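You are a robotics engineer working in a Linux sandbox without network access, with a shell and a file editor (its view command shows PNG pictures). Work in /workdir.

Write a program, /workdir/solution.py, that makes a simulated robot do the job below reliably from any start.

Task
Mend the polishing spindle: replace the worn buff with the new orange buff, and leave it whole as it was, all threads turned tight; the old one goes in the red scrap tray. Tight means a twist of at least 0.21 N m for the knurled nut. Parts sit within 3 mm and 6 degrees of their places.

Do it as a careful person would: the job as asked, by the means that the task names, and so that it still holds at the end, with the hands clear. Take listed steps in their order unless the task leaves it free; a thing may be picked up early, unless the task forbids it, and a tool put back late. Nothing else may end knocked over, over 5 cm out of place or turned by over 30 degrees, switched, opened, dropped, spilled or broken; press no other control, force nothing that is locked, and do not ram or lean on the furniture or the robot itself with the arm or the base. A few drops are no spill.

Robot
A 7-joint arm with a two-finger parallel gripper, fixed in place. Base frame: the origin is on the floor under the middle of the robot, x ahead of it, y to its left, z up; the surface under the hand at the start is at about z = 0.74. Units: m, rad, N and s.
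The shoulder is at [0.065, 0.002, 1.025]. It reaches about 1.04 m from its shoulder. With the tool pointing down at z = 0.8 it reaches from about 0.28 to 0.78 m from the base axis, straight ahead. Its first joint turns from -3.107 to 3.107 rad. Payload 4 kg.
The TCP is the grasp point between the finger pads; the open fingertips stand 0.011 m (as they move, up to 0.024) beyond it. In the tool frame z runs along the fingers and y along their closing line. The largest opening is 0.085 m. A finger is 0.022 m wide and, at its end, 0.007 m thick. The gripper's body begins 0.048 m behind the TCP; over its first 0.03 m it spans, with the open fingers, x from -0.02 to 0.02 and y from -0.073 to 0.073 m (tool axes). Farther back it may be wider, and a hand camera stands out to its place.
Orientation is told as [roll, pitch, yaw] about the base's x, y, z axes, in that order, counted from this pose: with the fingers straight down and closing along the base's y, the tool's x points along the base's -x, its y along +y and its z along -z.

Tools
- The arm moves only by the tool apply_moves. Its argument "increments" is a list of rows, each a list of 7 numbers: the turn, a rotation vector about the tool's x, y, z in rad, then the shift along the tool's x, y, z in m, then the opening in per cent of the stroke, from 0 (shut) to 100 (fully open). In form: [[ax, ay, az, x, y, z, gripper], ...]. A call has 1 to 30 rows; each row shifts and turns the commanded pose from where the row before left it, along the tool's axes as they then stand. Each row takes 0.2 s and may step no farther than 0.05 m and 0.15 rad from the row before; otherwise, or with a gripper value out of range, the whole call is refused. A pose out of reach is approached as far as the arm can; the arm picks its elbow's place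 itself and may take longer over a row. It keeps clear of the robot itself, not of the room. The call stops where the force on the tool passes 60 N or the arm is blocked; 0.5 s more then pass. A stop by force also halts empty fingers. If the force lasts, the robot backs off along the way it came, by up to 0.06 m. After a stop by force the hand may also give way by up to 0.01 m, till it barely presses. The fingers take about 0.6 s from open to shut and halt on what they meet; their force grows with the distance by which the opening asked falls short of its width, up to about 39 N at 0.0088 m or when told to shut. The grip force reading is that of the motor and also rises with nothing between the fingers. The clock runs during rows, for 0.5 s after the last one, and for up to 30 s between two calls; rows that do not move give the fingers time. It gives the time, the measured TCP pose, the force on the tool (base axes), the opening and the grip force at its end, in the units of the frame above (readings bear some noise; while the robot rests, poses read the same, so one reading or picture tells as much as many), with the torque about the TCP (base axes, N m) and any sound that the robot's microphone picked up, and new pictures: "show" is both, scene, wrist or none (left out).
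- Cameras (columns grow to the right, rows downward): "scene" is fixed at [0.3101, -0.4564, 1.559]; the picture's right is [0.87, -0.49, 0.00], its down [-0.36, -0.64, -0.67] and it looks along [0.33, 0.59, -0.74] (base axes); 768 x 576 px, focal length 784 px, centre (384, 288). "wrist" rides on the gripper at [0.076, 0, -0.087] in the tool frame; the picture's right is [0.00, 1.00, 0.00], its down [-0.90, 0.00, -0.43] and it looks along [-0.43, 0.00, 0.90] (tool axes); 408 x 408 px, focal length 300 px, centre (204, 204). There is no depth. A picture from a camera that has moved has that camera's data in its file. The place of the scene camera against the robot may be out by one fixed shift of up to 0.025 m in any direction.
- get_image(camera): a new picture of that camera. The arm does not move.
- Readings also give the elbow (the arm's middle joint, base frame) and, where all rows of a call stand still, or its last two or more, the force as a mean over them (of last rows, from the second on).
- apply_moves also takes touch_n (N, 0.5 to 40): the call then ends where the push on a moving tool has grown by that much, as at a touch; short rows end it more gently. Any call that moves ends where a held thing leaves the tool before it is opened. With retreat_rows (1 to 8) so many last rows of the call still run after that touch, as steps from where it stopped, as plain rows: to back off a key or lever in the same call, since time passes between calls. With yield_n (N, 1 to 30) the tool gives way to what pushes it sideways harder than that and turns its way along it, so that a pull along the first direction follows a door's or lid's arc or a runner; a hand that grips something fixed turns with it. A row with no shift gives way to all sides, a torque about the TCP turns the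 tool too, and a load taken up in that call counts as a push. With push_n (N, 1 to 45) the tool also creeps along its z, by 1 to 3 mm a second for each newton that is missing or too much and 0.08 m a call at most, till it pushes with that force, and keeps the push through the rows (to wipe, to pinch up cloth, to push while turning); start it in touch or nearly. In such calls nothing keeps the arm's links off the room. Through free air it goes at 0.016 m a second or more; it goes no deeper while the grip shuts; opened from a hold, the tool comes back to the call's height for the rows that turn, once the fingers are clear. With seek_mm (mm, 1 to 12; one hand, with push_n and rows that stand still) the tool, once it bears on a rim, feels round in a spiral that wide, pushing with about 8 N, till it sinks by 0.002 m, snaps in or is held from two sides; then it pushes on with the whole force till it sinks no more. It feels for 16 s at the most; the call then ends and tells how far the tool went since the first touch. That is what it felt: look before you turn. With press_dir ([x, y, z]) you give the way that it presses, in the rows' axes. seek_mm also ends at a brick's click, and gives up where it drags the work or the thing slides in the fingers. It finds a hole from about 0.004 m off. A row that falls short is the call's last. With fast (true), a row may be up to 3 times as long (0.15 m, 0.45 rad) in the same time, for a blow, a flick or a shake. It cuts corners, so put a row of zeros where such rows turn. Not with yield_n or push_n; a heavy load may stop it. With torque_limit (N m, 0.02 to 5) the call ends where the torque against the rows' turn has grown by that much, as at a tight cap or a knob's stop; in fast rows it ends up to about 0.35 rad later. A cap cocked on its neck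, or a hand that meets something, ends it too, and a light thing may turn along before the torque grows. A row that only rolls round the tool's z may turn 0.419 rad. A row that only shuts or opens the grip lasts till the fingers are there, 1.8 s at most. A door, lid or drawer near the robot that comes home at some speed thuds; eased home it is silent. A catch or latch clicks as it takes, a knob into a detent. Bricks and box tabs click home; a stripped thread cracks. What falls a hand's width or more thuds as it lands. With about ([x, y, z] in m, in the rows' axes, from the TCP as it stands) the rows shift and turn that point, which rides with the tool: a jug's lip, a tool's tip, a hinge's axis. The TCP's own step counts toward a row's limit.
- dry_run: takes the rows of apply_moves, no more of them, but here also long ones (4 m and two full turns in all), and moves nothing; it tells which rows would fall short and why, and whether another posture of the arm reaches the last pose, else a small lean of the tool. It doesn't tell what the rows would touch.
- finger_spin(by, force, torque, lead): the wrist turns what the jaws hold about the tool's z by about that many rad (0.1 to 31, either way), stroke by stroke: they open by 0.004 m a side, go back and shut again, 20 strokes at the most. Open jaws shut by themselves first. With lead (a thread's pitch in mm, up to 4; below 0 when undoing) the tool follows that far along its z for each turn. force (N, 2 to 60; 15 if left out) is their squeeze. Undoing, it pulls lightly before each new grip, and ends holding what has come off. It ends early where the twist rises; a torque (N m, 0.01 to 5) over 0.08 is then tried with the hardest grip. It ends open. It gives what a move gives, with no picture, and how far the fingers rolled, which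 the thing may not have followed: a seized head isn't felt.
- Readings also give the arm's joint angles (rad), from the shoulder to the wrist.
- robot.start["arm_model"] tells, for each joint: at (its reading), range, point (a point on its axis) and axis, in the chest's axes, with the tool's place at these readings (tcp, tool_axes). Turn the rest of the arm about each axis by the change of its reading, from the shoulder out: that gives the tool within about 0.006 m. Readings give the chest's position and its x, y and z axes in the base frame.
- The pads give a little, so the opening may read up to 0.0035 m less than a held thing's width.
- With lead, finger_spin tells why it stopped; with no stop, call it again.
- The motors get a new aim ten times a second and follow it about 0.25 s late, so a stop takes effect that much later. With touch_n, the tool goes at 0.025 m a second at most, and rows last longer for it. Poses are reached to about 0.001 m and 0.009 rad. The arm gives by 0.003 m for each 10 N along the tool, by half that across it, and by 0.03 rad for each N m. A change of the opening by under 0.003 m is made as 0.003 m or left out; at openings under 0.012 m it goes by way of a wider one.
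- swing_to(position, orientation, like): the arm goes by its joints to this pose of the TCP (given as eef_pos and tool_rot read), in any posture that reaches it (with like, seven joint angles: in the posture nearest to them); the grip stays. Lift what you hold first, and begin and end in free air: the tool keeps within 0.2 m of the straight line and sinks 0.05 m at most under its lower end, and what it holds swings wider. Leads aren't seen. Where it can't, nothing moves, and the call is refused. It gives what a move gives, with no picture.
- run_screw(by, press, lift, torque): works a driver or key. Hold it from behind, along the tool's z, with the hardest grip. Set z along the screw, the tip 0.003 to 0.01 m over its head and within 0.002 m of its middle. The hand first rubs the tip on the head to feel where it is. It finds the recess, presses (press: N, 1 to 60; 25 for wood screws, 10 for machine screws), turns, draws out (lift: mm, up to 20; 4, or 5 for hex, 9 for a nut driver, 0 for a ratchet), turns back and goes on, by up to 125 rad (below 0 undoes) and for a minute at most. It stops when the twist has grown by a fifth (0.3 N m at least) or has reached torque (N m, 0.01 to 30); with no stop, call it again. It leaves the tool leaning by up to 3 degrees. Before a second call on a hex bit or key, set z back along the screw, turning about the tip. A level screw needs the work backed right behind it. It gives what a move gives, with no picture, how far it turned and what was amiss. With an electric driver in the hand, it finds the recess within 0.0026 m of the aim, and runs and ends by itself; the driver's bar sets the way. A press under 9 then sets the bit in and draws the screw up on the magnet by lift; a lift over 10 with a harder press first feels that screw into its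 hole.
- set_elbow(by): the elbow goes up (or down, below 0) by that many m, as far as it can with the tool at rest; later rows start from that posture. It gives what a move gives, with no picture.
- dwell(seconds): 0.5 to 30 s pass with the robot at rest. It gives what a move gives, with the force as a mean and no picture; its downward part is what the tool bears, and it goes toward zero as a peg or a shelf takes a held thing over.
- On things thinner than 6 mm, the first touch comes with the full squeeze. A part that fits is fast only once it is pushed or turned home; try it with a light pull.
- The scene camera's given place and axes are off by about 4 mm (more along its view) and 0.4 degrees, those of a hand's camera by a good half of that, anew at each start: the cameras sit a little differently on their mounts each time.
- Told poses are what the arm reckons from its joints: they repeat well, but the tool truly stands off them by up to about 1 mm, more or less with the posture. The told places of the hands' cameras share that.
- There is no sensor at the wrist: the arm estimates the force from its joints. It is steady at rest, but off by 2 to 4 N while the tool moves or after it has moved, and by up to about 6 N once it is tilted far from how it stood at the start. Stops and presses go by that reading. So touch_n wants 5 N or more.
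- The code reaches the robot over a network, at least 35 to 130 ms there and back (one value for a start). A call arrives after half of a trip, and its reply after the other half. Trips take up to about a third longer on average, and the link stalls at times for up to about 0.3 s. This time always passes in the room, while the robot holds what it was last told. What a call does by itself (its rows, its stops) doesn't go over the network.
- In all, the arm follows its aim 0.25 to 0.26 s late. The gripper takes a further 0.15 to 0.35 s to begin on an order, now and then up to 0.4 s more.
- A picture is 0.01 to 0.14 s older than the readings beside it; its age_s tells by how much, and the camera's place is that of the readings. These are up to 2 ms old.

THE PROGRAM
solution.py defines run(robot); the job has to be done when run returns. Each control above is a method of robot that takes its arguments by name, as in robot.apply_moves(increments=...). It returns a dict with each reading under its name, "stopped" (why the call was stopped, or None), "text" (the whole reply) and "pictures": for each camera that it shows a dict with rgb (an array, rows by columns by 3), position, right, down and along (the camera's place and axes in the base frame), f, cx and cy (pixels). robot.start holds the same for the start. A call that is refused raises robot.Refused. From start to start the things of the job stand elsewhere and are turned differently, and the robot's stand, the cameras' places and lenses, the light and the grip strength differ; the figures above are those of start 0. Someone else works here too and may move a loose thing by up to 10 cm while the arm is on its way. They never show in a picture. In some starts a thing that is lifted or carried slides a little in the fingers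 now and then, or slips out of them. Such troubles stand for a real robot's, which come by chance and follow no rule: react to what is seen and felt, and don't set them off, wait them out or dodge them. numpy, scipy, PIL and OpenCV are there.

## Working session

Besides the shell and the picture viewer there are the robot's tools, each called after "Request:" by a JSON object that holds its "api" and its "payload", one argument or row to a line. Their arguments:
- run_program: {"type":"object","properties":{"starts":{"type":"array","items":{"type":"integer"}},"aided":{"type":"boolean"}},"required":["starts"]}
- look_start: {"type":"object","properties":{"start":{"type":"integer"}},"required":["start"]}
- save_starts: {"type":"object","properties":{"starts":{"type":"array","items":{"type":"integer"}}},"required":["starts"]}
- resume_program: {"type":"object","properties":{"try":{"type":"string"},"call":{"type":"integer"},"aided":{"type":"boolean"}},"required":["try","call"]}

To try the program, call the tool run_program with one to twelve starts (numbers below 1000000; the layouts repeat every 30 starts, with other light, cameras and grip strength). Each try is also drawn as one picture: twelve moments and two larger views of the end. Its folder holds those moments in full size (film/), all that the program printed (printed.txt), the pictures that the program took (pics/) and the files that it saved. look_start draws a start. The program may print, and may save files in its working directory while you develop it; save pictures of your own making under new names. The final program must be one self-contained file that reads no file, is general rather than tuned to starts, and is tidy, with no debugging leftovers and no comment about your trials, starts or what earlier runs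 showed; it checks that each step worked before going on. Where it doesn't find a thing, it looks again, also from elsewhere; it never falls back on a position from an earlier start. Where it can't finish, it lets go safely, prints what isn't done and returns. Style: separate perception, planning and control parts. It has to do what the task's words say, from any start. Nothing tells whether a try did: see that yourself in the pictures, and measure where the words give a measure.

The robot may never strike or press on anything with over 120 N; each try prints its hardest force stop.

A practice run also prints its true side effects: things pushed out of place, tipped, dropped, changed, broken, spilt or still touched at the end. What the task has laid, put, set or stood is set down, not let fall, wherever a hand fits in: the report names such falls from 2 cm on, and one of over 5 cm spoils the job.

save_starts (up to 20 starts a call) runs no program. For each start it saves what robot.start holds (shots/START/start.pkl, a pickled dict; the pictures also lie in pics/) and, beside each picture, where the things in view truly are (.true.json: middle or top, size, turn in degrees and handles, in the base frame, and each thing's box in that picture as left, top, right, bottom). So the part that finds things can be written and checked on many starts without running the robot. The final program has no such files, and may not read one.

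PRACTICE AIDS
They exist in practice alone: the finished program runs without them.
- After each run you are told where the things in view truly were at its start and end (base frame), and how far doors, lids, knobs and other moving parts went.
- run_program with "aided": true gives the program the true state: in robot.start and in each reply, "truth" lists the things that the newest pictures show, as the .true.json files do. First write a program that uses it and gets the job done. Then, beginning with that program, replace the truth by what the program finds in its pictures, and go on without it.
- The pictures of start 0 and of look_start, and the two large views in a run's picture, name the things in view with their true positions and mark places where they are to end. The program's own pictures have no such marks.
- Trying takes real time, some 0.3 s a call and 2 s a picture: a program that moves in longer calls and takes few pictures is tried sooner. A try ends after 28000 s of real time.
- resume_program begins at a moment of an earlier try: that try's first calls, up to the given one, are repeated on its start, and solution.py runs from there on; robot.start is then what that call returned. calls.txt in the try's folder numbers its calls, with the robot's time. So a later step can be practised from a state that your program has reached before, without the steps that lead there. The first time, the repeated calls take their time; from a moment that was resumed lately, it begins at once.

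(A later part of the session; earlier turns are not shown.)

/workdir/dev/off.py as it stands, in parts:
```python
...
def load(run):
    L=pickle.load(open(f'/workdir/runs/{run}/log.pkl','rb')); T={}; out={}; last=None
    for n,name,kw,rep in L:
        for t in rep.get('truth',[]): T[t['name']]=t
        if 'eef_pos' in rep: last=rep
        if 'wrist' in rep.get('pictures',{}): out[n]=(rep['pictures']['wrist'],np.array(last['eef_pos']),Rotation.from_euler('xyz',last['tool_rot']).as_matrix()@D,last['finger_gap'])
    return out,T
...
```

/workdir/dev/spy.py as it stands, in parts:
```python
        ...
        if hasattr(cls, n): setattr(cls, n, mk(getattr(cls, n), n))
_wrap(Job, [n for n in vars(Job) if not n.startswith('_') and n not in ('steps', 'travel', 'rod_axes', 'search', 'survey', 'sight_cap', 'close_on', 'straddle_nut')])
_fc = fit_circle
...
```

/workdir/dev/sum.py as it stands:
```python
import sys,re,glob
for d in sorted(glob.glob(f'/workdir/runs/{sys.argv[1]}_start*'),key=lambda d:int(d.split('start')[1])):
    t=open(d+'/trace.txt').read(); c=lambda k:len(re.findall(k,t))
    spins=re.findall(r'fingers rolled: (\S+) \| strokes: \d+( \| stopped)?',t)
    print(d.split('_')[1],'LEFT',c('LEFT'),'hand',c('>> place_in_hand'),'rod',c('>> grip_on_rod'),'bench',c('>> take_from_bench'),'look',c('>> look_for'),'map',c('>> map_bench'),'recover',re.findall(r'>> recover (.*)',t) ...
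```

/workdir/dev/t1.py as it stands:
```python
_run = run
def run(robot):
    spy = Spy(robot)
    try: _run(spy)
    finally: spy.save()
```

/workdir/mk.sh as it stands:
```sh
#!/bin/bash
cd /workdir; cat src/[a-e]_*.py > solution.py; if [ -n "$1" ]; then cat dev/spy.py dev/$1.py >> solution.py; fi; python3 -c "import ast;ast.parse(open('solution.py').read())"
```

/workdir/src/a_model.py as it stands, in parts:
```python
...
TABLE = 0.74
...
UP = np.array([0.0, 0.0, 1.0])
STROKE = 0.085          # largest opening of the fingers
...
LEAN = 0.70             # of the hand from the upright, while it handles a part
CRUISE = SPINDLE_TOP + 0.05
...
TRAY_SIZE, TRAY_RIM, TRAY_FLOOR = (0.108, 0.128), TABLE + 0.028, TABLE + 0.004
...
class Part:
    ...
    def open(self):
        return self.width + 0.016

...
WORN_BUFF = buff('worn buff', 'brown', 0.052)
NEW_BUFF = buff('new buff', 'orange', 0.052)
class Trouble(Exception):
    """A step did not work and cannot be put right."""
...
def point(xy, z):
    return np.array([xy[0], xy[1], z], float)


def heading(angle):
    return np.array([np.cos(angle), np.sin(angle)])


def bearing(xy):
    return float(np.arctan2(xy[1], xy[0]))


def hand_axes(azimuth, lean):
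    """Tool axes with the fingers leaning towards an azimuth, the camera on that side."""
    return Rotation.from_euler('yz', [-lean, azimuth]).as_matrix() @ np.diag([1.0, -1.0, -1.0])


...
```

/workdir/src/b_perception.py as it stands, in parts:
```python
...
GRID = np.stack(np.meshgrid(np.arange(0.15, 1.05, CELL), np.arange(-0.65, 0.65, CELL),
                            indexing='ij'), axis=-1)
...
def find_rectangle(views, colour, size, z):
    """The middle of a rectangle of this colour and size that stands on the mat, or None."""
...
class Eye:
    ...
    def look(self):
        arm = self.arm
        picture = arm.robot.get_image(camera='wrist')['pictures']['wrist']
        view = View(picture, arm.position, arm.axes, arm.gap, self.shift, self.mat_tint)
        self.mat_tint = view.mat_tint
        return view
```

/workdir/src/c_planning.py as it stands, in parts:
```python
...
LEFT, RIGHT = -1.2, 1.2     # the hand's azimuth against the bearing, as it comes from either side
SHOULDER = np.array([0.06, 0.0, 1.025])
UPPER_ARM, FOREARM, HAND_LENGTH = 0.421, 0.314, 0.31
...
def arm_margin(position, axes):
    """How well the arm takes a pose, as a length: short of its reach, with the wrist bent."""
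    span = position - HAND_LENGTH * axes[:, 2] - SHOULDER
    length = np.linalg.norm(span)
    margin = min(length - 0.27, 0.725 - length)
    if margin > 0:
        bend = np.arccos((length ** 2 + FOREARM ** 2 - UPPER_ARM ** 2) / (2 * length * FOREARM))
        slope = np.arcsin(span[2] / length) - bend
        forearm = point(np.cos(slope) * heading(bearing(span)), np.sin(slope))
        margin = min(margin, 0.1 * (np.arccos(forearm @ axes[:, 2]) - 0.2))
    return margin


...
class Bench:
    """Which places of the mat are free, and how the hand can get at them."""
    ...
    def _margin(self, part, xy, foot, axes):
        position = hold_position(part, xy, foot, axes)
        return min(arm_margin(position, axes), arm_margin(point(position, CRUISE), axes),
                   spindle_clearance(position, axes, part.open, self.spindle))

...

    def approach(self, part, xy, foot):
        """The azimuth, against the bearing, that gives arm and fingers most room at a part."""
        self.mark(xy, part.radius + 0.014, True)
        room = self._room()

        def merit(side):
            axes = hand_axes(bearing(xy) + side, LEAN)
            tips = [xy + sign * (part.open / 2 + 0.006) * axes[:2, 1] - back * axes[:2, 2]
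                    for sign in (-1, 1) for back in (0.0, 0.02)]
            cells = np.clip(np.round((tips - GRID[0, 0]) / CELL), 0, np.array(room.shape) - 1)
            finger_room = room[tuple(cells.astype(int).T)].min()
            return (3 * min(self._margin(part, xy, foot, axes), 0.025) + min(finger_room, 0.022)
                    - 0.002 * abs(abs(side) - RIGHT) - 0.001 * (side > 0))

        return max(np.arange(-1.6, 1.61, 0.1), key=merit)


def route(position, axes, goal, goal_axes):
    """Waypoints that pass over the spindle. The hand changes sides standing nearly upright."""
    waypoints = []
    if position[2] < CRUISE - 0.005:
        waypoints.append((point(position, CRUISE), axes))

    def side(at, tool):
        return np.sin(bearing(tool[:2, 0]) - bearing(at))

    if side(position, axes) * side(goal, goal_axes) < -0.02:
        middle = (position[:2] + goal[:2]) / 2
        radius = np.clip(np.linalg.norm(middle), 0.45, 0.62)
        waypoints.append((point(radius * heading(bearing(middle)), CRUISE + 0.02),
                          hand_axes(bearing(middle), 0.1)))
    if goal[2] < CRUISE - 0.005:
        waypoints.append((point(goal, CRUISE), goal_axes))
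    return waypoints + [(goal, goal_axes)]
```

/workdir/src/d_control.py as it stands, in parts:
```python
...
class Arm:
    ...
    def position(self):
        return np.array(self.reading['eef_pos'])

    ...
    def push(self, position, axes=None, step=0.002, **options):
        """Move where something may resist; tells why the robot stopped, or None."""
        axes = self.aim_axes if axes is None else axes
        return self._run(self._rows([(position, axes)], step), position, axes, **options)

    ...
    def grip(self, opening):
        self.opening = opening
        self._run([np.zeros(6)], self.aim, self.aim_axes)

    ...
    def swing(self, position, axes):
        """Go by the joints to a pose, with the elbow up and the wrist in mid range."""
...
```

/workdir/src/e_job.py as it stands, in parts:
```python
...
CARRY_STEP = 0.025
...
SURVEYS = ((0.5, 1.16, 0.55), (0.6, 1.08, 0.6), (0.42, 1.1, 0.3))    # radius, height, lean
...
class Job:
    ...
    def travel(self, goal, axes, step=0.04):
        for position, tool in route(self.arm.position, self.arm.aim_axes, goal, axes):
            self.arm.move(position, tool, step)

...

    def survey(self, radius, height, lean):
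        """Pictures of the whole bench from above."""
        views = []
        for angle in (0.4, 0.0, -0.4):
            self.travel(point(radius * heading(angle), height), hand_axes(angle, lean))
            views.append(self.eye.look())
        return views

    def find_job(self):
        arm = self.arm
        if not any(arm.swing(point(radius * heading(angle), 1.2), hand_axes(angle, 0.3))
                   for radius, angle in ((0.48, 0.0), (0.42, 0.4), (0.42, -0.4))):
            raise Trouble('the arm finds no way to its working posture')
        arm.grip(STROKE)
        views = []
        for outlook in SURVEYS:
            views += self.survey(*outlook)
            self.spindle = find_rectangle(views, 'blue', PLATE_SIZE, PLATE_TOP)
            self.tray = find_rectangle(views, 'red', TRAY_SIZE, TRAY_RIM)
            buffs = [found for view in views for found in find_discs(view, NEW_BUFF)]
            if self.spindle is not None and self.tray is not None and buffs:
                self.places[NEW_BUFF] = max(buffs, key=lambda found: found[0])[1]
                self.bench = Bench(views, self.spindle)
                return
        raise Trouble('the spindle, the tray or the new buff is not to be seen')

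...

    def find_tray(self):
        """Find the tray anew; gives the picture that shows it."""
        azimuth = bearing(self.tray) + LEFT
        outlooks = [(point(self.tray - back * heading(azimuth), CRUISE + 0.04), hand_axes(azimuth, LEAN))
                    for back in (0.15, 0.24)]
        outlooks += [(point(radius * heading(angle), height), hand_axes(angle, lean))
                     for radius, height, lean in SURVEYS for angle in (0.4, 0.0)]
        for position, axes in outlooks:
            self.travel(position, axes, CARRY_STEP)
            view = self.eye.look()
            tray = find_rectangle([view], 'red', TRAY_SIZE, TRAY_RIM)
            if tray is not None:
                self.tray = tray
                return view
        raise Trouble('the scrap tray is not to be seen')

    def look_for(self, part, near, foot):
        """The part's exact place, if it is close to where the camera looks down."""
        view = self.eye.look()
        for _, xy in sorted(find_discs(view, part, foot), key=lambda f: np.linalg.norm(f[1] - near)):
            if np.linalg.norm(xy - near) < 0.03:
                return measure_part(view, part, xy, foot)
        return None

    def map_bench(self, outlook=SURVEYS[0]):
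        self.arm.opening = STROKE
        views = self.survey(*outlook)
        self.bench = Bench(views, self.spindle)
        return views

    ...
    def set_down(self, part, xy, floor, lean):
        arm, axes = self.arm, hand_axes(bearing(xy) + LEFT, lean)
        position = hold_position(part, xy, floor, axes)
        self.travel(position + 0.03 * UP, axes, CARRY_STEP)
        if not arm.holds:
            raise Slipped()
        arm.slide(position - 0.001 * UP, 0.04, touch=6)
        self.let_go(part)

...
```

Request:
{"api": "run_program", "payload": {
  "starts": [5,10,11,12,13,14,15,16,17,18],
  "aided": true
}}

```text
start 5: the program ran to its end; ended at 963 s after 511 calls; force stops 0; side effects: none; picture: runs/028_start5/film.png
truly, at the start (base frame, m): new orange buff middle [0.626, -0.225, 0.748], turned -161.0 degrees; yellow buff middle [0.595, -0.04, 0.83], turned -90.0 degrees; white buff middle [0.595, -0.04, 0.86], turned -90.0 degrees; steel flange middle [0.595, -0.04, 0.874], turned -90.0 degrees; knurled nut middle [0.595, -0.04, 0.887], turned -90.0 degrees; red tip cap middle [0.595, -0.04, 0.905], turned -90.0 degrees; worn buff middle [0.595, -0.04, 0.8], turned -90.0 degrees; red scrap tray top [0.655, 0.18, 0.744], turned -90.0 degrees; scrap tray middle [0.655, 0.18, 0.754], turned -90.0 degrees
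truly, at the end (base frame, m): new orange buff middle [0.595, -0.04, 0.8], turned -146.0 degrees; yellow buff middle [0.595, -0.04, 0.83], turned -89.0 degrees; white buff middle [0.595, -0.04, 0.86], turned -89.0 degrees; steel flange middle [0.595, -0.04, 0.874], turned -91.0 degrees; knurled nut middle [0.595, -0.04, 0.887], turned 139.0 degrees; red tip cap middle [0.595, -0.04, 0.905], turned -89.0 degrees; worn buff middle [0.654, 0.182, 0.752], turned -68.0 degrees; red scrap tray top [0.655, 0.18, 0.744], turned -90.0 degrees; scrap tray middle [0.655, 0.18, 0.754], turned -90.0 degrees; orange bung middle [0.775, 0.585, 0.756], turned -90.0 degrees

start 10: the program ran to its end; ended at 517 s after 310 calls; force stops 0; side effects: none; picture: runs/028_start10/film.png
truly, at the start (base frame, m): new orange buff middle [0.727, -0.165, 0.748], turned 132.0 degrees; yellow buff middle [0.595, -0.04, 0.83], turned -90.0 degrees; white buff middle [0.595, -0.04, 0.86], turned -90.0 degrees; steel flange middle [0.595, -0.04, 0.874], turned -90.0 degrees; knurled nut middle [0.595, -0.04, 0.887], turned -90.0 degrees; red tip cap middle [0.595, -0.04, 0.905], turned -90.0 degrees; worn buff middle [0.595, -0.04, 0.8], turned -90.0 degrees; red scrap tray top [0.655, 0.18, 0.744], turned -90.0 degrees
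truly, at the end (base frame, m): new orange buff middle [0.595, -0.04, 0.8], turned 146.0 degrees; black spacer middle [0.542, 0.238, 0.747], turned -62.0 degrees; yellow buff middle [0.422, 0.239, 0.748], turned -56.0 degrees; black spacer middle [0.462, -0.049, 0.747], turned -92.0 degrees; white buff middle [0.493, 0.166, 0.748], turned -66.0 degrees; steel flange middle [0.422, 0.103, 0.746], turned -72.0 degrees; knurled nut middle [0.454, 0.022, 0.746], turned -130.0 degrees; red tip cap middle [0.494, 0.087, 0.749], turned -76.0 degrees; worn buff middle [0.656, 0.188, 0.752], turned -68.0 degrees; red scrap tray top [0.655, 0.18, 0.744], turned -90.0 degrees; scrap tray middle [0.655, 0.18, 0.754], turned -90.0 degrees; leaflet middle [0.904, 0.035, 0.873], turned -88.0 degrees
Stopped: the arm does not reach [0.537 0.243 0.964]. Not done: put on the lower spacer; put on the yellow buff; put on the upper spacer; put on the white buff; put on the steel flange; put on the knurled nut; tighten the nut; put on the tip cap; check that the worn buff is still in the tray

start 11: the program ran to its end; ended at 983 s after 549 calls; force stops 0; side effects: none; picture: runs/028_start11/film.png
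truly, at the start (base frame, m): new orange buff middle [0.709, -0.217, 0.748], turned 103.0 degrees; yellow buff middle [0.645, -0.09, 0.83], turned -90.0 degrees; white buff middle [0.645, -0.09, 0.86], turned -90.0 degrees; steel flange middle [0.645, -0.09, 0.874], turned -90.0 degrees; knurled nut middle [0.645, -0.09, 0.887], turned -90.0 degrees; red tip cap middle [0.645, -0.09, 0.905], turned -90.0 degrees; worn buff middle [0.645, -0.09, 0.8], turned -90.0 degrees; red scrap tray top [0.705, 0.13, 0.744], turned -90.0 degrees
truly, at the end (base frame, m): new orange buff middle [0.645, -0.09, 0.8], turned 110.0 degrees; yellow buff middle [0.645, -0.09, 0.83], turned -93.0 degrees; white buff middle [0.645, -0.09, 0.86], turned -92.0 degrees; steel flange middle [0.645, -0.09, 0.874], turned -90.0 degrees; knurled nut middle [0.645, -0.09, 0.887], turned 137.0 degrees; red tip cap middle [0.645, -0.09, 0.905], turned -90.0 degrees; worn buff middle [0.704, 0.13, 0.752], turned -74.0 degrees; red scrap tray top [0.705, 0.13, 0.744], turned -90.0 degrees; scrap tray middle [0.705, 0.13, 0.754], turned -90.0 degrees; orange bung middle [0.825, 0.535, 0.756], turned -90.0 degrees

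start 12: the program ran to its end; ended at 633 s after 411 calls; force stops 0; side effects: none; picture: runs/028_start12/film.png
truly, at the start (base frame, m): new orange buff middle [0.814, -0.141, 0.748], turned 36.0 degrees; yellow buff middle [0.695, -0.04, 0.83], turned -90.0 degrees; black spacer middle [0.695, -0.04, 0.845], turned -90.0 degrees; white buff middle [0.695, -0.04, 0.86], turned -90.0 degrees; steel flange middle [0.695, -0.04, 0.874], turned -90.0 degrees; knurled nut middle [0.695, -0.04, 0.887], turned -90.0 degrees; red tip cap middle [0.695, -0.04, 0.905], turned -90.0 degrees; worn buff middle [0.695, -0.04, 0.8], turned -90.0 degrees; red scrap tray top [0.755, 0.18, 0.744], turned -90.0 degrees
truly, at the end (base frame, m): new orange buff middle [0.695, -0.04, 0.8], turned 82.0 degrees; yellow buff middle [0.695, -0.04, 0.83], turned -89.0 degrees; white buff middle [0.695, -0.04, 0.86], turned -56.0 degrees; steel flange middle [0.541, 0.135, 0.746], turned -73.0 degrees; knurled nut middle [0.621, 0.142, 0.746], turned -119.0 degrees; red tip cap middle [0.59, 0.079, 0.749], turned -77.0 degrees; worn buff middle [0.753, 0.184, 0.752], turned -70.0 degrees; red scrap tray top [0.755, 0.18, 0.744], turned -90.0 degrees; scrap tray middle [0.755, 0.18, 0.754], turned -90.0 degrees
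Stopped: the arm does not reach [0.538 0.14  0.831]. Not done: put on the steel flange; put on the knurled nut; tighten the nut; put on the tip cap; check that the worn buff is still in the tray

start 13: the program ran to its end; ended at 454 s after 248 calls; force stops 0; side effects: none; picture: runs/028_start13/film.png
truly, at the start (base frame, m): new orange buff middle [0.664, -0.228, 0.748], turned 122.0 degrees; yellow buff middle [0.695, 0.01, 0.83], turned -90.0 degrees; white buff middle [0.695, 0.01, 0.86], turned -90.0 degrees; steel flange middle [0.695, 0.01, 0.874], turned -90.0 degrees; knurled nut middle [0.695, 0.01, 0.887], turned -90.0 degrees; red tip cap middle [0.695, 0.01, 0.905], turned -90.0 degrees; worn buff middle [0.695, 0.01, 0.8], turned -90.0 degrees; red scrap tray top [0.755, 0.23, 0.744], turned -90.0 degrees
truly, at the end (base frame, m): new orange buff middle [0.664, -0.228, 0.748], turned 122.0 degrees; black spacer middle [0.502, -0.01, 0.747], turned -91.0 degrees; yellow buff middle [0.55, 0.279, 0.748], turned -60.0 degrees; black spacer middle [0.566, 0.03, 0.747], turned -87.0 degrees; steel flange middle [0.541, 0.182, 0.746], turned -72.0 degrees; knurled nut middle [0.534, 0.101, 0.746], turned -126.0 degrees; red tip cap middle [0.598, 0.135, 0.749], turned -77.0 degrees; worn buff middle [0.561, -0.084, 0.748], turned -97.0 degrees; red scrap tray top [0.755, 0.23, 0.744], turned -90.0 degrees; leaflet middle [0.961, 0.007, 0.873], turned -79.0 degrees
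Stopped: the arm does not reach [0.606 0.42  1.004]. Not done: take off the worn buff; put the worn buff in the tray; put on the new buff; put on the lower spacer; put on the yellow buff; put on the upper spacer; put on the white buff; put on the steel flange; put on the knurled nut; tighten the nut; put on the tip cap; check that the worn buff is still in the tray

start 14: the program ran to its end; ended at 951 s after 519 calls; force stops 0; side effects: none; picture: runs/028_start14/film.png
truly, at the start (base frame, m): new orange buff middle [0.74, -0.1, 0.748], turned -12.0 degrees; yellow buff middle [0.645, 0.06, 0.83], turned -90.0 degrees; white buff middle [0.645, 0.06, 0.86], turned -90.0 degrees; steel flange middle [0.645, 0.06, 0.874], turned -90.0 degrees; knurled nut middle [0.645, 0.06, 0.887], turned -90.0 degrees; red tip cap middle [0.645, 0.06, 0.905], turned -90.0 degrees; worn buff middle [0.645, 0.06, 0.8], turned -90.0 degrees; red scrap tray top [0.705, 0.28, 0.744], turned -90.0 degrees
truly, at the end (base frame, m): new orange buff middle [0.645, 0.06, 0.8], turned -1.0 degrees; yellow buff middle [0.645, 0.06, 0.83], turned -90.0 degrees; white buff middle [0.645, 0.06, 0.86], turned -90.0 degrees; steel flange middle [0.645, 0.06, 0.874], turned -63.0 degrees; knurled nut middle [0.645, 0.06, 0.887], turned 146.0 degrees; red tip cap middle [0.645, 0.06, 0.905], turned -89.0 degrees; worn buff middle [0.705, 0.283, 0.752], turned -73.0 degrees; red scrap tray top [0.705, 0.28, 0.744], turned -90.0 degrees; scrap tray middle [0.705, 0.28, 0.754], turned -90.0 degrees

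start 15: the program ran to its end; ended at 896 s after 485 calls; force stops 0; side effects: none; picture: runs/028_start15/film.png
truly, at the start (base frame, m): new orange buff middle [0.809, -0.203, 0.748], turned -109.0 degrees; yellow buff middle [0.695, -0.04, 0.83], turned -90.0 degrees; white buff middle [0.695, -0.04, 0.86], turned -90.0 degrees; steel flange middle [0.695, -0.04, 0.874], turned -90.0 degrees; knurled nut middle [0.695, -0.04, 0.887], turned -90.0 degrees; red tip cap middle [0.695, -0.04, 0.905], turned -90.0 degrees; worn buff middle [0.695, -0.04, 0.8], turned -90.0 degrees; red scrap tray top [0.755, 0.18, 0.744], turned -90.0 degrees
truly, at the end (base frame, m): new orange buff middle [0.695, -0.04, 0.8], turned -80.0 degrees; yellow buff middle [0.695, -0.04, 0.83], turned -87.0 degrees; white buff middle [0.695, -0.04, 0.86], turned -87.0 degrees; steel flange middle [0.695, -0.041, 0.874], turned -90.0 degrees; knurled nut middle [0.695, -0.04, 0.887], turned 144.0 degrees; red tip cap middle [0.695, -0.04, 0.905], turned -89.0 degrees; worn buff middle [0.754, 0.185, 0.752], turned -70.0 degrees; red scrap tray top [0.755, 0.18, 0.744], turned -90.0 degrees; scrap tray middle [0.755, 0.18, 0.754], turned -90.0 degrees; orange bung middle [0.875, 0.585, 0.756], turned -90.0 degrees

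start 16: the program ran to its end; ended at 960 s after 508 calls; force stops 0; side effects: none; picture: runs/028_start16/film.png
truly, at the start (base frame, m): new orange buff middle [0.693, -0.056, 0.748], turned -17.0 degrees; yellow buff middle [0.545, 0.11, 0.83], turned -90.0 degrees; white buff middle [0.545, 0.11, 0.86], turned -90.0 degrees; steel flange middle [0.545, 0.11, 0.874], turned -90.0 degrees; knurled nut middle [0.545, 0.11, 0.887], turned -90.0 degrees; red tip cap middle [0.545, 0.11, 0.905], turned -90.0 degrees; worn buff middle [0.545, 0.11, 0.8], turned -90.0 degrees; red scrap tray top [0.605, 0.33, 0.744], turned -90.0 degrees
truly, at the end (base frame, m): new orange buff middle [0.545, 0.11, 0.8], turned -7.0 degrees; yellow buff middle [0.545, 0.11, 0.83], turned -94.0 degrees; white buff middle [0.545, 0.11, 0.86], turned -133.0 degrees; steel flange middle [0.545, 0.11, 0.874], turned -92.0 degrees; knurled nut middle [0.545, 0.11, 0.887], turned 127.0 degrees; red tip cap middle [0.545, 0.11, 0.905], turned -96.0 degrees; worn buff middle [0.603, 0.331, 0.752], turned -74.0 degrees; red scrap tray top [0.605, 0.33, 0.744], turned -90.0 degrees; scrap tray middle [0.605, 0.33, 0.754], turned -90.0 degrees

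start 17: the program ran to its end; ended at 589 s after 363 calls; force stops 0; side effects: none; picture: runs/028_start17/film.png
truly, at the start (base frame, m): new orange buff middle [0.522, -0.04, 0.748], turned 77.0 degrees; yellow buff middle [0.645, 0.06, 0.83], turned -90.0 degrees; white buff middle [0.645, 0.06, 0.86], turned -90.0 degrees; steel flange middle [0.645, 0.06, 0.874], turned -90.0 degrees; knurled nut middle [0.645, 0.06, 0.887], turned -90.0 degrees; red tip cap middle [0.645, 0.06, 0.905], turned -90.0 degrees; worn buff middle [0.645, 0.06, 0.8], turned -90.0 degrees; red scrap tray top [0.705, 0.28, 0.744], turned -90.0 degrees
truly, at the end (base frame, m): new orange buff middle [0.645, 0.06, 0.8], turned 58.0 degrees; yellow buff middle [0.645, 0.06, 0.83], turned -46.0 degrees; black spacer middle [0.476, 0.2, 0.747], turned -71.0 degrees; white buff middle [0.469, 0.303, 0.748], turned -63.0 degrees; steel flange middle [0.55, 0.255, 0.746], turned -70.0 degrees; knurled nut middle [0.511, 0.118, 0.746], turned -131.0 degrees; red tip cap middle [0.541, 0.184, 0.749], turned -76.0 degrees; worn buff middle [0.704, 0.281, 0.752], turned -72.0 degrees; red scrap tray top [0.705, 0.28, 0.744], turned -90.0 degrees; scrap tray middle [0.705, 0.28, 0.754], turned -90.0 degrees
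Stopped: the arm does not reach [0.473 0.203 0.964]. Not done: put on the upper spacer; put on the white buff; put on the steel flange; put on the knurled nut; tighten the nut; put on the tip cap; check that the worn buff is still in the tray

start 18: the program ran to its end; ended at 879 s after 479 calls; force stops 0; side effects: none; picture: runs/028_start18/film.png
truly, at the start (base frame, m): new orange buff middle [0.668, -0.219, 0.748], turned -139.0 degrees; yellow buff middle [0.545, -0.04, 0.83], turned -90.0 degrees; white buff middle [0.545, -0.04, 0.86], turned -90.0 degrees; steel flange middle [0.545, -0.04, 0.874], turned -90.0 degrees; knurled nut middle [0.545, -0.04, 0.887], turned -90.0 degrees; red tip cap middle [0.545, -0.04, 0.905], turned -90.0 degrees; worn buff middle [0.545, -0.04, 0.8], turned -90.0 degrees; red scrap tray top [0.605, 0.18, 0.744], turned -90.0 degrees
truly, at the end (base frame, m): new orange buff middle [0.545, -0.04, 0.8], turned -123.0 degrees; yellow buff middle [0.545, -0.04, 0.83], turned -89.0 degrees; white buff middle [0.545, -0.04, 0.86], turned -87.0 degrees; steel flange middle [0.545, -0.04, 0.874], turned -89.0 degrees; knurled nut middle [0.545, -0.04, 0.887], turned 141.0 degrees; red tip cap middle [0.545, -0.04, 0.905], turned -90.0 degrees; worn buff middle [0.605, 0.183, 0.752], turned -67.0 degrees; red scrap tray top [0.605, 0.18, 0.744], turned -90.0 degrees; scrap tray middle [0.605, 0.18, 0.754], turned -90.0 degrees
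```

```bash
cd /workdir && python3 dev/sum.py 028; cat > dev/ja.py <<'EOF'
import pickle,sys,numpy as np
np.set_printoptions(suppress=True,linewidth=200,precision=2)
L=pickle.load(open(f'/workdir/runs/{sys.argv[1]}/log.pkl','rb'))
a,b=int(sys.argv[2]),int(sys.argv[3]); st=int(sys.argv[4]) if len(sys.argv)>4 else 1
for n,name,kw,rep in [l for l in L if a<=l[0]<=b and 'eef_pos' in l[3] and l[1]!='get_image'][::st]:
    ex=[l[:200] for l in rep['text'].split('\n') if l and not l.startswith(('t:', 'eef', 'tool_rot', 'contact', 'torque', 'finger_', 'joint', 'elbow', 'chest', 'mean force', 'picture', 'truth'))]
    print(n,len(kw.get('increments',[])),np.array(rep['eef_pos']),np.array(rep['tool_rot']),'q',np.array(rep['joint angles']),'el',np.array(rep['elbow']),*ex)
EOF
python3 dev/ja.py 028_start10 1 400 25;  python3 dev/ja.py 028_start10 302 400; python3 -c "
import pickle
s=pickle.load(open('/workdir/shots/0/start.pkl','rb'))
for j in s['arm_model']['joints']: print(j)
"
```

```text
start5 LEFT 6 hand 11 rod 8 bench 9 look 9 map 1 recover ['white buff'] tray 3 ['pop', 'snap'] spin 15.9 12.6 10.3! 0.0! 
start10 LEFT 4 hand 2 rod 8 bench 3 look 2 map 1 recover ['new buff'] tray 2 ['pop'] spin  OOR
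start11 LEFT 7 hand 13 rod 10 bench 9 look 9 map 1 recover ['upper spacer', 'yellow buff', 'yellow buff'] tray 3 ['pop', 'snap'] spin 15.7 15.7 7.6! 0.0! 
start12 LEFT 3 hand 8 rod 7 bench 6 look 6 map 1 recover [] tray 2 ['pop'] spin  OOROOR
start13 LEFT 3 hand 0 rod 7 bench 0 look 0 map 0 recover [] tray 1 ['pop'] spin  OOR
start14 LEFT 3 hand 11 rod 9 bench 8 look 8 map 4 recover ['steel flange', 'upper spacer'] tray 3 ['pop', 'thud', 'thud', 'snap'] spin 15.7 15.7 7.7! 0.0! 
start15 LEFT 4 hand 11 rod 7 bench 8 look 8 map 0 recover [] tray 3 ['pop', 'snap'] spin 15.7 15.5 7.8! 0.0! 
start16 LEFT 4 hand 11 rod 8 bench 8 look 8 map 2 recover ['white buff'] tray 3 ['pop', 'snap'] spin 16.1 12.6 10.0! 3.1 0.0! 0.0! 
start17 LEFT 2 hand 5 rod 8 bench 4 look 3 map 2 recover ['yellow buff'] tray 2 ['pop', 'thud'] spin  OOR
start18 LEFT 3 hand 11 rod 7 bench 8 look 8 map 0 recover [] tray 3 ['pop', 'snap'] spin 16.2 15.7 7.2! 0.0! 
1 0 [ 0.48 -0.    1.2 ] [-0.    0.3   3.14] q [-0.13  0.05 -0.14  1.36  0.01  1.43 -0.01] el [ 0.08 -0.01  1.44]
36 3 [ 0.6  -0.04  0.91] [0.   0.   1.08] q [ 0.45  0.83  1.02  1.41 -0.71  1.29 -1.45] el [0.35 0.13 1.3 ]
61 1 [ 0.6  -0.04  0.91] [0.01 0.   1.06] q [ 0.52  0.93  1.23  1.4  -0.87  1.42 -1.37] el [0.36 0.16 1.27]
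86 3 [ 0.6  -0.04  0.91] [-0.   -0.    1.06] q [ 0.5   0.88  1.17  1.41 -0.81  1.37 -1.4 ] el [0.35 0.15 1.29]
111 1 [ 0.59 -0.03  0.96] [0.01 0.7  1.88] q [ 0.92  0.8   1.07  1.57 -0.    0.92 -1.34] el [0.25 0.24 1.31]
136 10 [0.49 0.17 0.96] [-0.01  0.7   2.27] q [ 1.51  0.7   1.12  1.79  0.1   0.88 -1.48] el [0.09 0.27 1.34]
161 4 [ 0.59 -0.04  0.96] [0.   0.7  1.88] q [ 0.92  0.8   1.08  1.58 -0.01  0.92 -1.33] el [0.25 0.24 1.31]
186 11 [0.42 0.24 0.97] [0.   0.69 2.45] q [ 1.79  0.66  1.14  1.85  0.12  0.9  -1.53] el [0.01 0.26 1.35]
211 1 [ 0.59 -0.03  0.9 ] [0.   0.7  1.88] q [ 0.89  0.88  1.02  1.64 -0.04  0.8  -1.39] el [0.27 0.25 1.29]
237 8 [0.65 0.19 0.77] [0.   0.7  2.23] q [ 1.04  1.21  0.85  1.32 -0.11  0.78 -1.5 ] el [0.27 0.34 1.17]
265 2 [ 0.59 -0.04  0.81] [0.01 0.7  1.88] q [ 0.85  1.05  0.93  1.69 -0.12  0.62 -1.44] el [0.31 0.27 1.23]
297 4 [ 0.59 -0.04  0.9 ] [0.   0.7  1.87] q [ 2.94 -0.83  2.35  1.64  1.28  1.41 -2.34] el [ 0.36 -0.04  1.31]
302 4 [ 0.59 -0.04  0.85] [0.   0.71 1.87] q [ 2.96 -0.94  2.36  1.67  1.38  1.4  -2.46] el [ 0.4  -0.04  1.28]
303 4 [ 0.59 -0.03  0.83] [0.   0.7  1.87] q [ 2.97 -0.96  2.39  1.67  1.38  1.37 -2.48] el [ 0.4  -0.04  1.27]
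304 4 [ 0.6  -0.03  0.82] [0.   0.7  1.87] q [ 2.95 -1.01  2.33  1.68  1.44  1.41 -2.51] el [ 0.41 -0.05  1.25]
305 2 [ 0.59 -0.04  0.82] [0.   0.7  1.87] q [ 2.95 -1.01  2.34  1.68  1.44  1.4  -2.52] el [ 0.41 -0.05  1.25]
306 1 [ 0.59 -0.04  0.82] [0.   0.7  1.87] q [ 2.95 -1.01  2.34  1.68  1.44  1.4  -2.52] el [ 0.41 -0.05  1.25]
307 8 [ 0.59 -0.03  0.96] [0.   0.7  1.87] q [ 2.88 -0.78  2.2   1.57  1.26  1.56 -2.24] el [ 0.35 -0.06  1.33]
308 8 [0.56 0.13 0.97] [-0.01  0.7   2.16] q [ 3.06 -1.11  1.61  1.63  1.57  2.05 -2.4 ] el [ 0.43 -0.02  1.22] out of reach, approached as far as the arm can: row 5 (row 5: joint 1, 6 at its end (1 is at the shoulder); short by 0.008 m and 0.017 rad)
309 1 [0.56 0.13 0.96] [-0.01  0.7   2.16] q [ 3.06 -1.11  1.62  1.63  1.57  2.05 -2.4 ] el [ 0.43 -0.02  1.22]
310 2 [0.57 0.09 1.01] [-0.    0.7   2.16] q [ 2.94 -0.9   1.71  1.62  1.43  1.89 -2.25] el [ 0.38 -0.05  1.29]Traceback (most recent call last):
  File "<string>", line 4, in <module>
    for j in s['arm_model']['joints']: print(j)
             ~~~~~~~~~~~~~~^^^^^^^^^^
KeyError: 'joints'
```

```bash
cd /workdir && python3 dev/ja.py 028_start12 404 420; echo; python3 dev/ja.py 028_start13 225 250; echo;  python3 dev/ja.py 028_start17 356 370
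```

```text
404 1 [ 0.69 -0.05  0.88] [ 0.01  0.7  -2.  ] q [ 2.2  -1.47  1.5   1.28  0.96  1.18  0.88] el [ 0.31 -0.33  1.07] stopped in row 1: the held thing left the tool; the commanded pose is now the measured one
405 1 [ 0.69 -0.05  0.88] [ 0.01  0.7  -2.  ] q [ 2.2  -1.47  1.5   1.28  0.96  1.18  0.88] el [ 0.31 -0.33  1.07]
406 5 [ 0.69 -0.05  0.96] [ 0.01  0.7  -2.  ] q [ 2.22 -1.34  1.44  1.18  0.88  1.3   0.86] el [ 0.32 -0.32  1.13]
407 9 [0.62 0.05 0.98] [ 0.    0.1  -3.06] q [ 2.62 -0.83  1.92  1.32  0.83  1.41 -0.55] el [ 0.33 -0.14  1.31]
408 9 [0.54 0.14 0.96] [0.   0.69 2.21] q [ 3.06 -1.09  1.6   1.69  1.52  2.04 -2.43] el [ 0.43 -0.02  1.22] out of reach, approached as far as the arm can: row 9 (row 9: joint 1, 6 at its end (1 is at the shoulder); short by 0.003 m and 0.035 rad)
409 4 [0.54 0.14 0.92] [0.   0.68 2.21] q [ 3.06 -1.2   1.6   1.75  1.59  2.05 -2.5 ] el [ 0.45 -0.02  1.18] out of reach, approached as far as the arm can: row 2 (row 2: joint 1, 6 at its end (1 is at the shoulder); short by 0.022 m and 0.017 rad)
410 1 [0.54 0.14 0.92] [0.   0.68 2.21] q [ 3.06 -1.2   1.6   1.75  1.59  2.05 -2.5 ] el [ 0.45 -0.02  1.18]
411 4 [0.54 0.13 1.05] [0.   0.68 2.2 ] q [ 3.06 -0.75  1.82  1.55  1.28  1.83 -2.2 ] el [ 0.34 -0.01  1.34]

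225 2 [0.69 0.01 0.81] [0.   0.7  1.96] q [ 0.79  1.2   1.    1.3  -0.27  0.85 -1.32] el [0.34 0.28 1.17]
226 1 [0.69 0.01 0.81] [0.   0.7  1.96] q [ 0.79  1.2   1.    1.29 -0.27  0.85 -1.32] el [0.34 0.27 1.17] stopped in row 1: the held thing left the tool; the commanded pose is now the measured one
227 4 [0.69 0.01 0.82] [0.01 0.7  1.96] q [ 0.79  1.18  1.    1.29 -0.26  0.87 -1.31] el [0.34 0.27 1.18]
228 4 [0.69 0.01 0.83] [0.   0.7  1.96] q [ 0.79  1.16  1.01  1.29 -0.26  0.88 -1.3 ] el [0.34 0.27 1.19]
229 4 [0.69 0.01 0.84] [0.   0.7  1.96] q [ 0.8   1.14  1.02  1.29 -0.25  0.9  -1.3 ] el [0.34 0.27 1.2 ]
230 4 [0.69 0.01 0.86] [0.   0.7  1.96] q [ 0.8   1.12  1.02  1.28 -0.24  0.92 -1.29] el [0.33 0.27 1.2 ]
231 4 [0.69 0.01 0.87] [0.   0.7  1.96] q [ 0.8   1.11  1.03  1.27 -0.23  0.94 -1.28] el [0.33 0.27 1.21]
232 4 [0.69 0.01 0.88] [0.   0.7  1.96] q [ 0.8   1.09  1.03  1.26 -0.22  0.96 -1.28] el [0.33 0.26 1.22]
233 4 [0.69 0.01 0.89] [0.   0.7  1.96] q [ 0.8   1.07  1.04  1.25 -0.21  0.98 -1.27] el [0.33 0.26 1.22]
234 4 [0.69 0.01 0.9 ] [0.   0.7  1.96] q [ 0.8   1.06  1.04  1.24 -0.21  1.   -1.26] el [0.32 0.26 1.23]
235 4 [0.69 0.01 0.92] [0.   0.7  1.96] q [ 0.8   1.04  1.05  1.23 -0.2   1.02 -1.26] el [0.32 0.26 1.23]
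236 4 [0.69 0.01 0.93] [0.   0.7  1.96] q [ 0.8   1.02  1.06  1.22 -0.19  1.04 -1.25] el [0.32 0.25 1.24]
237 2 [0.69 0.01 0.93] [0.   0.7  1.96] q [ 0.8   1.02  1.06  1.21 -0.19  1.05 -1.25] el [0.32 0.25 1.24]
238 2 [0.69 0.01 0.96] [0.   0.7  1.96] q [ 0.79  0.98  1.07  1.18 -0.17  1.11 -1.23] el [0.31 0.24 1.25]
239 14 [0.66 0.35 1.  ] [-0.    0.7   2.24] q [ 0.93  1.19  0.98  0.29 -0.2   1.74 -1.44] el [0.3  0.31 1.18]
241 4 [0.63 0.39 1.  ] [-0.    0.7   2.24] q [ 0.91  1.25  1.03  0.04 -0.28  1.93 -1.52] el [0.31 0.31 1.15] out of reach, approached as far as the arm can: row 3 (row 3: joint 4 at its end (1 is at the shoulder); short by 0.019 m and 0.0 rad)
242 20 [ 0.57 -0.09  0.96] [0.  0.7 1.8] q [ 0.89  0.81  1.19  1.67 -0.1   0.85 -1.23] el [0.26 0.23 1.31]
243 7 [ 0.56 -0.08  0.79] [0.  0.7 1.8] q [ 0.82  1.08  0.99  1.8  -0.26  0.54 -1.33] el [0.32 0.27 1.22]
244 8 [ 0.56 -0.08  0.76] [0.  0.7 1.8] q [ 0.82  1.14  0.95  1.8  -0.29  0.5  -1.35] el [0.33 0.28 1.2 ]
245 1 [ 0.56 -0.08  0.76] [0.  0.7 1.8] q [ 0.82  1.14  0.95  1.8  -0.29  0.5  -1.35] el [0.33 0.28 1.2 ]
246 11 [ 0.56 -0.08  0.96] [-0.   0.7  1.8] q [ 0.93  0.8   1.2   1.69 -0.09  0.87 -1.25] el [0.25 0.24 1.31]
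247 1 [ 0.56 -0.08  0.96] [0.  0.7 1.8] q [ 0.93  0.81  1.2   1.69 -0.09  0.87 -1.25] el [0.25 0.24 1.31]
248 2 [ 0.56 -0.08  1.01] [-0.   0.7  1.8] q [ 0.95  0.73  1.25  1.61 -0.04  0.98 -1.23] el [0.23 0.23 1.33]

356 1 [0.64 0.06 0.85] [ 0.    0.7  -1.85] q [ 2.31 -1.17  2.02  1.5   0.39  0.79  1.21] el [ 0.33 -0.27  1.2 ]
357 1 [0.64 0.06 0.85] [ 0.    0.7  -1.85] q [ 2.31 -1.17  2.02  1.5   0.39  0.79  1.21] el [ 0.33 -0.27  1.2 ]
358 1 [0.64 0.06 0.85] [-0.    0.7  -1.85] q [ 2.31 -1.17  2.02  1.5   0.39  0.8   1.21] el [ 0.33 -0.27  1.2 ]
359 7 [0.64 0.06 0.96] [-0.    0.7  -1.85] q [ 2.29 -1.    1.92  1.39  0.3   1.01  1.15] el [ 0.3  -0.26  1.26]
360 9 [0.56 0.13 0.98] [ 0.01  0.1  -2.91] q [ 2.93 -0.54  2.46  1.48  0.39  1.16 -0.3 ] el [ 0.27 -0.03  1.39]
361 9 [0.49 0.19 0.97] [0.06 0.58 2.58] q [ 3.06 -0.94  1.61  1.83  1.37  1.79 -2.25] el [ 0.4  -0.02  1.28] out of reach, approached as far as the arm can: row 8 (row 8: joint 1 at its end (1 is at the shoulder); short by 0.011 m and 0.122 rad)
362 1 [0.49 0.19 0.97] [0.06 0.58 2.58] q [ 3.06 -0.93  1.61  1.83  1.37  1.79 -2.24] el [ 0.39 -0.02  1.28]
363 2 [0.5  0.18 1.02] [0.06 0.57 2.58] q [ 3.02 -0.79  1.66  1.73  1.27  1.73 -2.09] el [ 0.35 -0.02  1.33]
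```

```bash
cd /workdir && python3 - <<'EOF'
p='src/c_planning.py'; s=open(p).read()
s=s.replace('''    """How well the arm takes a pose, as a length: short of its reach, with the wrist bent."""
''','''    """How well the arm takes a pose, as a length: short of its reach, shoulder and wrist bent."""
''')
s=s.replace('''    margin = min(length - 0.27, 0.725 - length)
''','''    margin = min(length - 0.27, 0.725 - length, np.linalg.norm(span - UPPER_ARM * UP) - FOREARM)
''')
s=s.replace('''SHOULDER = np''','''FROM_THE_LEFT = np.arange(LEFT, -0.1, 0.2)
SHOULDER = np''')
s=s.replace('''    def approach(self''','''    def laying_axes(self, part, xy, floor, lean):
        """The hand's axes for laying a part down: from as far to the left as the arm likes."""
        return max((hand_axes(bearing(xy) + side, lean) for side in FROM_THE_LEFT),
                   key=lambda axes: min(self._margin(part, xy, floor, axes), 0.025))

    def approach(self''')
s=s.replace('''def route(''','''def outlook(xy, back):
    """A pose from which the camera sees a place, past whatever the fingers hold."""
    poses = [(point(xy - back * heading(azimuth), CRUISE + 0.04), hand_axes(azimuth, LEAN))
             for azimuth in bearing(xy) + FROM_THE_LEFT]
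    return max(poses, key=lambda pose: min(arm_margin(*pose), 0.025))


def route(''')
s=s.replace("np.clip(np.linalg.norm(middle), 0.45, 0.62)","np.clip(np.linalg.norm(middle), 0.55, 0.62)")
open(p,'w').write(s)

p='src/e_job.py'; s=open(p).read()
a=s.index('    def survey('); b=s.index('            self.spindle = find_rectangle')
s=s[:a]+'''    def take_posture(self):
        """Bring the joints to the posture from which all the work is in reach."""
        if not any(self.arm.swing(point(radius * heading(angle), 1.08), hand_axes(angle, 0.2))
                   for radius, angle in ((0.6, 0.0), (0.56, 0.4), (0.56, -0.4))):
            raise Trouble('the arm finds no way to its working posture')

    def survey(self, radius, height, lean):
        """Pictures of the whole bench from above."""
        self.arm.push(point(self.arm.position, max(self.arm.position[2], CRUISE + 0.08)), step=0.03)
        views = [self.eye.look() for angle in (0.4, 0.0, -0.4)
                 if self.arm.swing(point(radius * heading(angle), height), hand_axes(angle, lean))]
        self.take_posture()
        return views

    def find_job(self):
        self.arm.grip(STROKE)
        views = []
        for station in SURVEYS:
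            views += self.survey(*station)
'''+s[b:]
a=s.index('    def find_tray('); b=s.index('    def look_for')
s=s[:a]+'''    def tray_views(self):
        for back in (0.15, 0.24):
            self.travel(*outlook(self.tray, back), CARRY_STEP)
            yield self.eye.look()
        for station in SURVEYS:
            yield from self.survey(*station)

    def find_tray(self):
        """Find the tray anew; gives the picture that shows it."""
        for view in self.tray_views():
            tray = find_rectangle([view], 'red', TRAY_SIZE, TRAY_RIM)
            if tray is not None:
                self.tray = tray
                return view
        raise Trouble('the scrap tray is not to be seen')

'''+s[b:]
s=s.replace("def map_bench(self, outlook=SURVEYS[0])","def map_bench(self, station=SURVEYS[0])").replace("views = self.survey(*outlook)","views = self.survey(*station)").replace("for outlook in SURVEYS:\n            views = self.map_bench(outlook)","for station in SURVEYS:\n            views = self.map_bench(station)")
s=s.replace("arm, axes = self.arm, hand_axes(bearing(xy) + LEFT, lean)","arm, axes = self.arm, self.bench.laying_axes(part, xy, floor, lean)")
open(p,'w').write(s)
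EOF
sed -i "s/'search', 'survey',/'search', 'tray_views',/" dev/t1.py
cat > dev/reach.py <<'EOF'
import json,glob
exec(''.join(open(f'/workdir/src/{n}').read() for n in ('a_model.py','b_perception.py','c_planning.py')))
np.set_printoptions(suppress=True,precision=3)
for s in range(30):
    T={}
    for f in glob.glob(f'/workdir/shots/{s}/**/*.true.json',recursive=True):
        d=json.load(open(f)); d=d if isinstance(d,list) else d.get('things',d)
        for t in d: T[t['name']]=t
    g=lambda n:np.array((T[n].get('centre') or T[n].get('top') or T[n].get('middle'))[:2])
    try: sp=g('red tip cap'); 
    except KeyError: print(s,list(T)); continue
    tr=sp+[0.06,0.22]; nb=g('new orange buff') if 'new orange buff' in T else None
    b=Bench.__new__(Bench); b.spindle=sp; b.free=np.ones(GRID.shape[:2],np.uint8)
    rod=[min(arm_margin(point(sp,z),hand_axes(bearing(sp)+side,lean)) for z in (0.81,CRUISE)) for side,lean in ((LEFT,LEAN),(0,0))]
    ax=b.laying_axes(WORN_BUFF,tr,TRAY_FLOOR,LEAN)
    o=[outlook(tr,k) for k in (0.15,0.24)]
    out='%2d sp%s rod%s tray %.1f m%.3f look'%(s,sp,np.array(rod),bearing(ax[:2,0])-bearing(tr),b._margin(WORN_BUFF,tr,TRAY_FLOOR,ax))+''.join(' %.1f m%.3f'%(bearing(a[:2,0])-bearing(tr),arm_margin(p,a)) for p,a in o)
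    if nb is not None:
        sd=b.approach(NEW_BUFF,nb,TABLE); out+=' nb%s %.1f m%.3f'%(nb,sd,b._margin(NEW_BUFF,nb,TABLE,hand_axes(bearing(nb)+sd,LEAN)))
    print(out)
EOF
python3 dev/reach.py
```

```text
 0 sp[0.595 0.06 ] rod[0.072 0.067] tray -1.2 m0.079 look -1.2 m0.054 -1.2 m0.030 nb[ 0.593 -0.147] -0.8 m0.031
 1 sp[0.595 0.01 ] rod[0.071 0.066] tray -1.2 m0.081 look -1.2 m0.071 -1.2 m0.047 nb[ 0.689 -0.24 ] -1.2 m0.048
 2 sp[ 0.695 -0.04 ] rod[0.082 0.042] tray -1.2 m0.027 look -1.0 m0.076 -1.0 m0.073 nb[ 0.695 -0.182] 1.2 m0.068
 3 sp[ 0.645 -0.04 ] rod[0.075 0.079] tray -1.2 m0.071 look -1.2 m0.049 -1.2 m0.027 nb[ 0.544 -0.197] -1.1 m0.038
 4 sp[0.595 0.01 ] rod[0.071 0.066] tray -1.2 m0.081 look -1.2 m0.071 -1.2 m0.047 nb[ 0.611 -0.174] 1.2 m0.072
 5 sp[ 0.595 -0.04 ] rod[0.07  0.067] tray -1.2 m0.078 look -1.2 m0.086 -1.2 m0.061 nb[ 0.626 -0.225] 1.2 m0.077
 6 sp[0.645 0.01 ] rod[0.076 0.078] tray -1.2 m0.056 look -1.2 m0.035 -1.0 m0.095 nb[ 0.66  -0.179] 1.2 m0.078
 7 sp[0.595 0.01 ] rod[0.071 0.066] tray -1.2 m0.081 look -1.2 m0.071 -1.2 m0.047 nb[ 0.579 -0.125] 1.2 m0.067
 8 sp[ 0.545 -0.09 ] rod[0.066 0.057] tray -1.2 m0.070 look -1.2 m0.126 -1.2 m0.104 nb[ 0.508 -0.356] -1.2 m0.032
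 9 sp[0.595 0.01 ] rod[0.071 0.066] tray -1.2 m0.081 look -1.2 m0.071 -1.2 m0.047 nb[ 0.618 -0.134] 1.2 m0.068
10 sp[ 0.595 -0.04 ] rod[0.07  0.067] tray -1.2 m0.078 look -1.2 m0.086 -1.2 m0.061 nb[ 0.727 -0.165] -1.2 m0.031
11 sp[ 0.645 -0.09 ] rod[0.075 0.08 ] tray -1.2 m0.083 look -1.2 m0.060 -1.2 m0.038 nb[ 0.709 -0.217] 1.2 m0.054
12 sp[ 0.695 -0.04 ] rod[0.082 0.042] tray -1.2 m0.027 look -1.0 m0.076 -1.0 m0.073 nb[ 0.814 -0.141] 0.9 m0.040
13 sp[0.695 0.01 ] rod[0.082 0.043] tray -1.0 m0.052 look -1.0 m0.063 -1.0 m0.061 nb[ 0.664 -0.228] -1.0 m0.034
14 sp[0.645 0.06 ] rod[0.077 0.079] tray -1.2 m0.038 look -1.0 m0.084 -1.0 m0.079 nb[ 0.74 -0.1 ] 1.2 m0.057
15 sp[ 0.695 -0.04 ] rod[0.082 0.042] tray -1.2 m0.027 look -1.0 m0.076 -1.0 m0.073 nb[ 0.809 -0.203] 0.9 m0.030
16 sp[0.545 0.11 ] rod[0.069 0.058] tray -1.2 m0.082 look -1.2 m0.067 -1.2 m0.042 nb[ 0.693 -0.056] -1.2 m0.031
17 sp[0.645 0.06 ] rod[0.077 0.079] tray -1.2 m0.038 look -1.0 m0.084 -1.0 m0.079 nb[ 0.522 -0.04 ] -1.2 m0.045
18 sp[ 0.545 -0.04 ] rod[0.066 0.056] tray -1.2 m0.073 look -1.2 m0.122 -1.2 m0.092 nb[ 0.668 -0.219] -1.2 m0.041
19 sp[0.595 0.01 ] rod[0.071 0.066] tray -1.2 m0.081 look -1.2 m0.071 -1.2 m0.047 nb[ 0.442 -0.07 ] -1.2 m0.054
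20 sp[0.545 0.06 ] rod[0.067 0.056] tray -1.2 m0.078 look -1.2 m0.088 -1.2 m0.061 nb[ 0.614 -0.085] 1.2 m0.069
21 sp[ 0.545 -0.04 ] rod[0.066 0.056] tray -1.2 m0.073 look -1.2 m0.122 -1.2 m0.092 nb[ 0.616 -0.179] -1.6 m0.028
22 sp[0.645 0.01 ] rod[0.076 0.078] tray -1.2 m0.056 look -1.2 m0.035 -1.0 m0.095 nb[ 0.607 -0.166] -0.8 m0.037
23 sp[ 0.645 -0.04 ] rod[0.075 0.079] tray -1.2 m0.071 look -1.2 m0.049 -1.2 m0.027 nb[ 0.726 -0.173] 1.2 m0.054
24 sp[0.545 0.01 ] rod[0.066 0.056] tray -1.2 m0.075 look -1.2 m0.106 -1.2 m0.078 nb[ 0.421 -0.174] -1.2 m0.047
25 sp[0.645 0.01 ] rod[0.076 0.078] tray -1.2 m0.056 look -1.2 m0.035 -1.0 m0.095 nb[ 0.671 -0.165] 1.2 m0.079
26 sp[0.495 0.11 ] rod[0.065 0.048] tray -1.2 m0.077 look -1.2 m0.099 -1.2 m0.069 nb[ 0.518 -0.103] -0.8 m0.028
27 sp[0.545 0.01 ] rod[0.066 0.056] tray -1.2 m0.075 look -1.2 m0.106 -1.2 m0.078 nb[ 0.611 -0.143] 1.2 m0.071
28 sp[0.595 0.11 ] rod[0.073 0.069] tray -1.2 m0.058 look -1.2 m0.034 -1.0 m0.093 nb[ 0.638 -0.074] 1.2 m0.072
29 sp[ 0.545 -0.04 ] rod[0.066 0.056] tray -1.2 m0.073 look -1.2 m0.122 -1.2 m0.092 nb[ 0.499 -0.248] -0.8 m0.035
```

```bash
cd /workdir && ./mk.sh t1
```

```text
(no output)
```

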